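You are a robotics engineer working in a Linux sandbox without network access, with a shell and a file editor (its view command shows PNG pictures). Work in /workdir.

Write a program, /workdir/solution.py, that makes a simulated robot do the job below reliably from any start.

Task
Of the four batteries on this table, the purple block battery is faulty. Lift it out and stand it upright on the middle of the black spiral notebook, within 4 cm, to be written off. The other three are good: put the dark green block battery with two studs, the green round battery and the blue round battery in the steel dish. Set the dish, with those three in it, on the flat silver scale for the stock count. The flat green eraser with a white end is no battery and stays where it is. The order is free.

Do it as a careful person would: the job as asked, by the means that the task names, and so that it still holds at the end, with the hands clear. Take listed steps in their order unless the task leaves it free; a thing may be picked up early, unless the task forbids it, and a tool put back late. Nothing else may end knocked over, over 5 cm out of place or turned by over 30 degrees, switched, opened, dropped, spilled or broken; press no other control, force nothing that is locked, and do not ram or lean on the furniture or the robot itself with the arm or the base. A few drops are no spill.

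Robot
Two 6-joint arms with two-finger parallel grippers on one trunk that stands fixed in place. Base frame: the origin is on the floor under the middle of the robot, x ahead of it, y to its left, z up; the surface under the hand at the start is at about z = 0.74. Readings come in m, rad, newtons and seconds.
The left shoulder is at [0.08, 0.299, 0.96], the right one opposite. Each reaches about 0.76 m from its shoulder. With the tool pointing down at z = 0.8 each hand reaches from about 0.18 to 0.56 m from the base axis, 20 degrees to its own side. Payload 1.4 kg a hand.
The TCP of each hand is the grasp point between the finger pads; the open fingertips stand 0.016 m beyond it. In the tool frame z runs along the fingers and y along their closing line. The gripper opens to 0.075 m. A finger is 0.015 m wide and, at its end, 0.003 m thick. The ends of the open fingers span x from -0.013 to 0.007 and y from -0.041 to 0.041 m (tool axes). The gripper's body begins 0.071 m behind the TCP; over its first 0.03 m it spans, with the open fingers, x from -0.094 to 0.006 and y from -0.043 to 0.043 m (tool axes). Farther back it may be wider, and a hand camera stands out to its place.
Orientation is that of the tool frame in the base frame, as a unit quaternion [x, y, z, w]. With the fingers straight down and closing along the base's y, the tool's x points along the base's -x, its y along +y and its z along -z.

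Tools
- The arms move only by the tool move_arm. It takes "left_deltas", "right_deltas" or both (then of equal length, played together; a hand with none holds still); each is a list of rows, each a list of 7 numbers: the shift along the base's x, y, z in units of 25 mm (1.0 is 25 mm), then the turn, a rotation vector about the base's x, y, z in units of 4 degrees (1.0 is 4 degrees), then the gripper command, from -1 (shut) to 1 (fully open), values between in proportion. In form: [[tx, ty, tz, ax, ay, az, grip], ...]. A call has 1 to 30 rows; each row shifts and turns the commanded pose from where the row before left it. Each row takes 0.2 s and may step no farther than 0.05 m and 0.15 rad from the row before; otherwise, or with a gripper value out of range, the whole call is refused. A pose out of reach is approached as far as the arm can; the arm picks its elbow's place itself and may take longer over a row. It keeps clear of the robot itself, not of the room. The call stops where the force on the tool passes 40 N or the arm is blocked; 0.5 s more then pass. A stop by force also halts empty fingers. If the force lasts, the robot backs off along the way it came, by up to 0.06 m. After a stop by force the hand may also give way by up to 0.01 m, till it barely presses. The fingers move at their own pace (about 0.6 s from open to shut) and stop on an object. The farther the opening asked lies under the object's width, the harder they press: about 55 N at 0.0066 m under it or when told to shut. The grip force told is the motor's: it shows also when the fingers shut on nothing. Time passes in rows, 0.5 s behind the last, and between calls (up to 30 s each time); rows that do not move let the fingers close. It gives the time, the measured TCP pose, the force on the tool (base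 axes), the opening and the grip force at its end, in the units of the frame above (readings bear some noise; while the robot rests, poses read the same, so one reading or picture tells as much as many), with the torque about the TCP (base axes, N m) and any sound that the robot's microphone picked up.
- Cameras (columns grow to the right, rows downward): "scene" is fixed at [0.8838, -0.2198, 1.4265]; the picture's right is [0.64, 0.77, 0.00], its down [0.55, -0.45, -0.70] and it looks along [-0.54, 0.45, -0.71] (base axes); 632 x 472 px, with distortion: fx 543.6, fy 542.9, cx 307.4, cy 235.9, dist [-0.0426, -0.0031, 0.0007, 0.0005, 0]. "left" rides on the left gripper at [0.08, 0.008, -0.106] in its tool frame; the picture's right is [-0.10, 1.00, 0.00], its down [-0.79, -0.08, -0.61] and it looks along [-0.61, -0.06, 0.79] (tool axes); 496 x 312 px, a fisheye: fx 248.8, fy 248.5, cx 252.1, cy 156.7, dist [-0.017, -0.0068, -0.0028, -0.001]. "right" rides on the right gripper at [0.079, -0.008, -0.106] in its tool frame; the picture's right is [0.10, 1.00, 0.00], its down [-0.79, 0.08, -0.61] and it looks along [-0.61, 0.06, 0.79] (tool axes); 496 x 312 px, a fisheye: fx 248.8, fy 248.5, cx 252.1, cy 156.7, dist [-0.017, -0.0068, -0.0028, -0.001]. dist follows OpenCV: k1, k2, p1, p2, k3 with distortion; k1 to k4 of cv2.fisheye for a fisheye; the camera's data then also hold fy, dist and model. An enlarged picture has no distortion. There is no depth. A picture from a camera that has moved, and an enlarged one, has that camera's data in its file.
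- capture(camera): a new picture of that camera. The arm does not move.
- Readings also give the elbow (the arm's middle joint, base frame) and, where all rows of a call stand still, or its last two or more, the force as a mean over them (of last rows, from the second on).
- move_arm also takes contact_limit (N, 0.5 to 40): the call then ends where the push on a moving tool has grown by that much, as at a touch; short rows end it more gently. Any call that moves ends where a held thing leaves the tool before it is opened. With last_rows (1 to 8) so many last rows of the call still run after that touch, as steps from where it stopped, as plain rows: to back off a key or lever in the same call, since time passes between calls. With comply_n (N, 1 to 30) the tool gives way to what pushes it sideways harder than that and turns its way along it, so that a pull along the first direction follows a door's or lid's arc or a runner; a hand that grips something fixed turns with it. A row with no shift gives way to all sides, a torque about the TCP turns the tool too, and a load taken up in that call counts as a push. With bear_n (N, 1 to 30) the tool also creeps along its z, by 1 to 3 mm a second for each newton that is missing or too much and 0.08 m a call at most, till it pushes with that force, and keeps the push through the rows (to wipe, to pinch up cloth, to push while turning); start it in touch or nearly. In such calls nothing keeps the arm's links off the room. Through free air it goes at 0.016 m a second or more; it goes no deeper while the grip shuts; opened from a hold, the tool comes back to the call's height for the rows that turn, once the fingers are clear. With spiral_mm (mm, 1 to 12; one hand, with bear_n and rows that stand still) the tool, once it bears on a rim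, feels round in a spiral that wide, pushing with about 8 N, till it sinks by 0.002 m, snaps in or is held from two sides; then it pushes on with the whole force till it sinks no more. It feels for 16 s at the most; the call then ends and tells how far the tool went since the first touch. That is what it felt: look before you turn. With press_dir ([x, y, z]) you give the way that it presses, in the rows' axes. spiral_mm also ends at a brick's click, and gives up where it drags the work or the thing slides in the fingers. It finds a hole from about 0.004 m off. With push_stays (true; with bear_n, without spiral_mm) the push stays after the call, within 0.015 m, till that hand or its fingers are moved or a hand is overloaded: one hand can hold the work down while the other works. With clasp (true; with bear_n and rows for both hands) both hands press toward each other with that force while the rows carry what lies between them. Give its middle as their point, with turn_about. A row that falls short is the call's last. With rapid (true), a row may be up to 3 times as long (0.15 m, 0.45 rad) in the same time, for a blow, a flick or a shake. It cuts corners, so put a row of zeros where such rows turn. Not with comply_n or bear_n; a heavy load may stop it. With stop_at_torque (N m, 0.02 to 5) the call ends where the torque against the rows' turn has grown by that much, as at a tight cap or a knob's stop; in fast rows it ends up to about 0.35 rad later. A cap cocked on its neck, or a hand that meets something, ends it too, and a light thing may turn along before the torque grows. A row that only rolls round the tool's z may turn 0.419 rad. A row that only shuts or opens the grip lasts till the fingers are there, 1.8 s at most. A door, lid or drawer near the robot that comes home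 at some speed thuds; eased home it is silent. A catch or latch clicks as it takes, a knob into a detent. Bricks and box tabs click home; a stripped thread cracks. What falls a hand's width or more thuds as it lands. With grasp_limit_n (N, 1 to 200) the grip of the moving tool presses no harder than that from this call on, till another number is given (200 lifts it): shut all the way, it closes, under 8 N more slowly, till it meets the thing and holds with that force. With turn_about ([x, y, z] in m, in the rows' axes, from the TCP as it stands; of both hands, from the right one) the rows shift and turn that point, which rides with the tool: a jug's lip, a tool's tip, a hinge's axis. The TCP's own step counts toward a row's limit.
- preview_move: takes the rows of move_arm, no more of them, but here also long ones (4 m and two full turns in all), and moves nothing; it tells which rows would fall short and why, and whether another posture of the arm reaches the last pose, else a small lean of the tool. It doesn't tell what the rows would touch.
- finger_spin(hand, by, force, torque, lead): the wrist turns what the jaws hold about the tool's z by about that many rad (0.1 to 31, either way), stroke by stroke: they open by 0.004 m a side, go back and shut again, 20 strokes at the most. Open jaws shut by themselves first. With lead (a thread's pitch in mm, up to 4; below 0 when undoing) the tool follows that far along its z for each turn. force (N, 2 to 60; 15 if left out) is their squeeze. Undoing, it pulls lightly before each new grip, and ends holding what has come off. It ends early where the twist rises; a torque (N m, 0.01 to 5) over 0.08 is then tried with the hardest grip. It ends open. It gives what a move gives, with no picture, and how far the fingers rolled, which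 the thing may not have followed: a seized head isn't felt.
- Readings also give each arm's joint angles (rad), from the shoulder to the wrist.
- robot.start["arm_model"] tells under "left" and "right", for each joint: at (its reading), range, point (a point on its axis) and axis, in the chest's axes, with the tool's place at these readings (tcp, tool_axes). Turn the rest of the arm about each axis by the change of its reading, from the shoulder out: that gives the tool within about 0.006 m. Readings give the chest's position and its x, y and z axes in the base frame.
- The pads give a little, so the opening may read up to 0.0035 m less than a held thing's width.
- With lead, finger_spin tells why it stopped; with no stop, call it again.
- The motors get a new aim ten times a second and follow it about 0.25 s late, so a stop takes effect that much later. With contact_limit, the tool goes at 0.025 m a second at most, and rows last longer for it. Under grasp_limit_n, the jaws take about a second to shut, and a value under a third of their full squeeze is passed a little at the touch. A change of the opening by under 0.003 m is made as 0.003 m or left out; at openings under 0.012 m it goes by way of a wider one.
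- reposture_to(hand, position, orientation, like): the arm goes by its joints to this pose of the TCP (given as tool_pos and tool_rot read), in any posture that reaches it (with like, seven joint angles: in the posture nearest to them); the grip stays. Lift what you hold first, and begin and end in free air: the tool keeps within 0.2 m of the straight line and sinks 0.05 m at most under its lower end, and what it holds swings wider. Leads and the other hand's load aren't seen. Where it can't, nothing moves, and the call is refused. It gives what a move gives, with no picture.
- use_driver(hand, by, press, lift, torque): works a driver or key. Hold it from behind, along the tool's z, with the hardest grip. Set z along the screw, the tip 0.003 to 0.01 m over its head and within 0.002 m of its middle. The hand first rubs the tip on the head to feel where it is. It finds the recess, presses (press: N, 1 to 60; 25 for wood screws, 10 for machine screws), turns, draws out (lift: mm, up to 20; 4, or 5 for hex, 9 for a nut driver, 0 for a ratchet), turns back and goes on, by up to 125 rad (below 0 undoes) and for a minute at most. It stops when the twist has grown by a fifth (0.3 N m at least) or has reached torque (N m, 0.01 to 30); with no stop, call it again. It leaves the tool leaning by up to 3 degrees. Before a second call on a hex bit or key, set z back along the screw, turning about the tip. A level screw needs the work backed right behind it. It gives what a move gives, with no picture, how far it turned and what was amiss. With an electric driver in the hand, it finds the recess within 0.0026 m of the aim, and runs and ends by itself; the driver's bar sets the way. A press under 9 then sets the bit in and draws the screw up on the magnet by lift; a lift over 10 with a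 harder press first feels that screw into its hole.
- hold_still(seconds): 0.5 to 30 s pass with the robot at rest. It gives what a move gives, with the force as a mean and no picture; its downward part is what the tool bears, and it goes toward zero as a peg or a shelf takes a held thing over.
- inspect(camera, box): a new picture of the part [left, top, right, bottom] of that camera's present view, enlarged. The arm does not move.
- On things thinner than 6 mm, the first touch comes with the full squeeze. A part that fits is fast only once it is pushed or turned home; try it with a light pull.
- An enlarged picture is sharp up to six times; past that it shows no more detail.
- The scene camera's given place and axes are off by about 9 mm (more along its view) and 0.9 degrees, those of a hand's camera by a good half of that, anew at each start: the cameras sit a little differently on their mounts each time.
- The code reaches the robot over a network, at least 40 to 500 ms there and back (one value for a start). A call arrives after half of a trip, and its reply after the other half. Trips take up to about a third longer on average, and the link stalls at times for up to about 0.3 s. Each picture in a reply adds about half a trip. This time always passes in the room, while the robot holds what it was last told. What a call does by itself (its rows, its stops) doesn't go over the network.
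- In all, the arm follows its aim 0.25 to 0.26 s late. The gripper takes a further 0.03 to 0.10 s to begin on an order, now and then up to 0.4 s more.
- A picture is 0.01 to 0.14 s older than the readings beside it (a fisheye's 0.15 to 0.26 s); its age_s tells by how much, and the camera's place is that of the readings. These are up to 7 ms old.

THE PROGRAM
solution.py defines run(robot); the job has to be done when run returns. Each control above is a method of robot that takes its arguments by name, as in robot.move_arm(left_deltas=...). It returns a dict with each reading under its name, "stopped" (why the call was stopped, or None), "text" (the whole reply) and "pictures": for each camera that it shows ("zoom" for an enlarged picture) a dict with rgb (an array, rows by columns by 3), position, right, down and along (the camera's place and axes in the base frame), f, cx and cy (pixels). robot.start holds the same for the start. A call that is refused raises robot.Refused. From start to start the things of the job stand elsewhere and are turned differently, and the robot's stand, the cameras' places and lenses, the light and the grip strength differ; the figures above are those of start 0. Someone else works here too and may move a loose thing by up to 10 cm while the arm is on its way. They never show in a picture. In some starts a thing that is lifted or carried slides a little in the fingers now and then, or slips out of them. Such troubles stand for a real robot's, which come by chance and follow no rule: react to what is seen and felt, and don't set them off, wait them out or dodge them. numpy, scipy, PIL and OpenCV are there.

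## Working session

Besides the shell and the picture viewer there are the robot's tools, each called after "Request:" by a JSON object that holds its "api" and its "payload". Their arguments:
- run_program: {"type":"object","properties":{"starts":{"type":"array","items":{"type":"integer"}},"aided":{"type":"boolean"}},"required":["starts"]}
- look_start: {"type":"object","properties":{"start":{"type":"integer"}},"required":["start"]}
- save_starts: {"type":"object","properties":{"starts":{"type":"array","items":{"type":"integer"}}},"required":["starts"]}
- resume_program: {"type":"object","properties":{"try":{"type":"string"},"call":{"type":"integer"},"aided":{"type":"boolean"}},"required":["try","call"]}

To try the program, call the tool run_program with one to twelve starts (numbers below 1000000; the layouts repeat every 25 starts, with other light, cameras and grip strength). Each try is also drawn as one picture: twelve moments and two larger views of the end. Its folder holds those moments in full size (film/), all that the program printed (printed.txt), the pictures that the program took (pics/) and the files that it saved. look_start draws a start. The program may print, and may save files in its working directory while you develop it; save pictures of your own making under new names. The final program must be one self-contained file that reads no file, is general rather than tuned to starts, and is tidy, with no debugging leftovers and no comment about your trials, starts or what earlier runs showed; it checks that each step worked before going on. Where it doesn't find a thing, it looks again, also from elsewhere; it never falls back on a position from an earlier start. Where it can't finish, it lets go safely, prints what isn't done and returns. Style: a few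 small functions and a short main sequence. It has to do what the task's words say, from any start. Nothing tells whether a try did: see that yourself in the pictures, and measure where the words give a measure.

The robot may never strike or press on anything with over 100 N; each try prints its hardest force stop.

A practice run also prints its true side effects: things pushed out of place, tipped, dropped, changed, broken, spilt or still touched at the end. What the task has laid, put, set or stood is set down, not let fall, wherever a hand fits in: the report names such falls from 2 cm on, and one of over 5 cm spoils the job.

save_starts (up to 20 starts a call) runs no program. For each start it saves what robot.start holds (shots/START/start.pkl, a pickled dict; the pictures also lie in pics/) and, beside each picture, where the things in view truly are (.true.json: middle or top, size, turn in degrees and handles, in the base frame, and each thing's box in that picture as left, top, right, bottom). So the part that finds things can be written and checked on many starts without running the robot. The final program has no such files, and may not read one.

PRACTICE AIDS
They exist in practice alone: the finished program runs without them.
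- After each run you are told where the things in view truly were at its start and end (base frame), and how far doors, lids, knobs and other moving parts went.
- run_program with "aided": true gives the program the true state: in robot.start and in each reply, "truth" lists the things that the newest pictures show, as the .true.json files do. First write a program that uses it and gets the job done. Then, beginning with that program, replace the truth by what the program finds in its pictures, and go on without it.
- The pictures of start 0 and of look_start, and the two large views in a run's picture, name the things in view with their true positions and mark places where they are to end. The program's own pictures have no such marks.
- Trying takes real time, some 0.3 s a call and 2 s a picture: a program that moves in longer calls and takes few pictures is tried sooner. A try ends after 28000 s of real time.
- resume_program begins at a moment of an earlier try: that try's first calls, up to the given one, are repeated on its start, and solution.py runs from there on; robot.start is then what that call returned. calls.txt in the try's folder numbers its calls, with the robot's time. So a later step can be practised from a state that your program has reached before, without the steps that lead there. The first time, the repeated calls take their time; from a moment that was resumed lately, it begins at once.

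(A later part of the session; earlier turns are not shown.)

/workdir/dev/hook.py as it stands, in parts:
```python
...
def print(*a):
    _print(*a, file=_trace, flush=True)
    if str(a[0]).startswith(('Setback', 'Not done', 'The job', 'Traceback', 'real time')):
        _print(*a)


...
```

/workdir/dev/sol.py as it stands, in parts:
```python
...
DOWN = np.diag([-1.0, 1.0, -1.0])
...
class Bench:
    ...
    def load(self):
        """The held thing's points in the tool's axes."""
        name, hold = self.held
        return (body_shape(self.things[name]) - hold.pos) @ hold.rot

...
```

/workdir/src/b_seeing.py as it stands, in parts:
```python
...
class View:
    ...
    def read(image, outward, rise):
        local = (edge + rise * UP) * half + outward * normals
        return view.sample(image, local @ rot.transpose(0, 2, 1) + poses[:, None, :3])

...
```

View /workdir/dev/v.png

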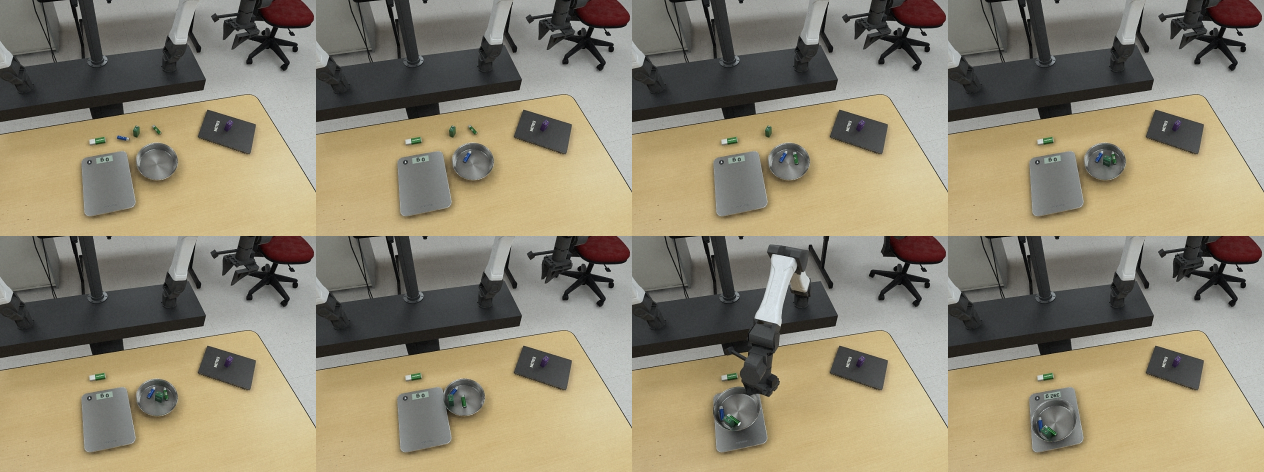

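```bash
cd /workdir; for f in runs/0{0[5-9],1[0-9],20}_start*/trace.txt; do [ -f $f ] && awk -v f=$(basename $(dirname $f)) '/^GRIPPED/{g=$2" "$3; n=0} /^  #/{n++} /^  #.*left the tool/{match($0,/row [0-9]+/); print f, g, "call", n, substr($0,RSTART,RLENGTH)} /^Setback.*has slipped/{print f, g, "slipped"}' $f; done 2>/dev/null; python3 - <<'EOF'
import glob,re,pickle,numpy as np
out=[]
for f in sorted(glob.glob('/workdir/runs/01[4-9]_start*/trace.txt')+glob.glob('/workdir/runs/020*/trace.txt')):
    t=open(f).read(); k=t.find('GRIPPED dish')
    if k<0: continue
    call=int(re.findall(r'#(\d+)',t[:k])[-1]); L=pickle.load(open(f[:-9]+'log.pkl','rb'))
    n,kw,r,p=L[call-1]; h='left' if 'left_deltas' in kw else 'right'
    m=re.search(r'SET DOWN miss (\S+)|left the tool',t[k:])
    out.append((r[h+'_finger_force'],m[1] or 'SLIP',f.split('/')[-2][4:]))
out.sort(); print(out[:14]); print([o for o in out if o[1]=='SLIP' or float(o[1])>.012]); print(np.percentile([o[0] for o in out],[0,25,50,75,100]))
EOF
```

```text
012_start120 green block call 2 row 3
014_start212 green round call 11 row 4
016_start269 dish err call 4 row 6
018_start302 green block call 2 row 3
018_start312 dish err call 5 row 7
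[(49.9, '0.0084', 'start232'), (50.0, '0.0137', 'start345'), (50.1, '0.0059', 'start323'), (50.1, '0.0077', 'start357'), (50.1, '0.0146', 'start245'), (50.1, '0.0146', 'start320'), (50.2, '0.0118', 'start282'), (50.3, '0.0151', 'start270'), (50.4, 'SLIP', 'start312'), (50.7, '0.0017', 'start337'), (50.8, '0.0066', 'start262'), (50.9, '0.0024', 'start212'), (51.3, '0.0025', 'start312'), (51.7, '0.0031', 'start237')]
[(50.0, '0.0137', 'start345'), (50.1, '0.0146', 'start245'), (50.1, '0.0146', 'start320'), (50.3, '0.0151', 'start270'), (50.4, 'SLIP', 'start312'), (52.5, '0.0185', 'start321'), (53.8, 'SLIP', 'start269'), (53.9, '0.0121', 'start278'), (54.1, '0.0160', 'start315'), (54.2, '0.0136', 'start215'), (57.2, '0.0144', 'start267'), (58.4, '0.0126', 'start252'), (59.0, '0.0190', 'start302')]
[49.9   53.275 54.7   56.925 60.3  ]
```

```bash
cd /workdir; python3 - <<'EOF'
import glob,re,pickle,numpy as np
out=[]
V=lambda s:np.array(s.split(),float)
for f in sorted(glob.glob('/workdir/runs/01[4-9]_start*/trace.txt')+glob.glob('/workdir/runs/020*/trace.txt')):
    t=open(f).read(); k=t.find('GRIPPED dish')
    if k<0: continue
    p=re.findall(r'PLAN dish (\w+) pos \[([^\]]*)\] z \[([^\]]*)\] y \[([^\]]*)\]',t[:k])[-1]
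    z,y=V(p[2]),V(p[3]); x=np.cross(y,z); lean=np.degrees(np.arcsin(np.clip(x[2]/.97,-1,1)))
    err=V(re.match(r'GRIPPED dish err \[([^\]]*)\]',t[k:])[1])
    gap=float(re.findall(r'gap (\S+)',t[:k])[-1])
    m=re.search(r'SET DOWN miss (\S+)|left the tool',t[k:])
    out.append((int(round(lean/12)*12),err[2],gap,float(m[1] or 'nan'),f.split('/')[-2][9:]))
for l in sorted({o[0] for o in out}):
    s=[o for o in out if o[0]==l]; a=np.array([o[3] for o in s]); print(l,len(s),'miss',np.nanpercentile(a,[10,50,90]).round(4),'slips',np.isnan(a).sum(),'gap',np.median([o[2] for o in s]),'z err',np.percentile([o[1] for o in s],[50,90]).round(4))
for o in out:
    if not o[3]<.012: print(o)
EOF
```

```text
-36 6 miss [0.002  0.0025 0.0052] slips 1 gap 0.00425 z err [0.0044 0.0122]
-12 14 miss [-0.0016  0.0054  0.0135] slips 1 gap 0.0036 z err [0.0014 0.0079]
0 61 miss [0.0006 0.0063 0.0136] slips 0 gap 0.0048 z err [0.0022 0.0049]
12 3 miss [0.0102 0.0116 0.0118] slips 0 gap 0.0067 z err [0.0037 0.0042]
(0, np.float64(0.0061), 0.0057, 0.0136, '215')
(0, np.float64(0.0035), 0.0041, 0.012, '228')
(-12, np.float64(0.0101), 0.0039, 0.0146, '245')
(0, np.float64(0.003), 0.0059, 0.0126, '252')
(0, np.float64(0.0046), 0.0056, 0.0144, '267')
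(-12, np.float64(0.0008), 0.0044, nan, '269')
(0, np.float64(0.0058), 0.0054, 0.0151, '270')
(0, np.float64(0.0009), 0.0056, 0.0121, '278')
(0, np.float64(0.0015), 0.0053, 0.012, '302')
(-36, np.float64(0.0162), 0.0038, nan, '312')
(0, np.float64(0.0077), 0.004, 0.016, '315')
(-12, np.float64(0.011), 0.0034, 0.0146, '320')
(0, np.float64(0.0016), 0.004, 0.0185, '321')
(0, np.float64(0.0058), 0.003, 0.019, '302')
(0, np.float64(0.0044), 0.0055, 0.0137, '345')
```

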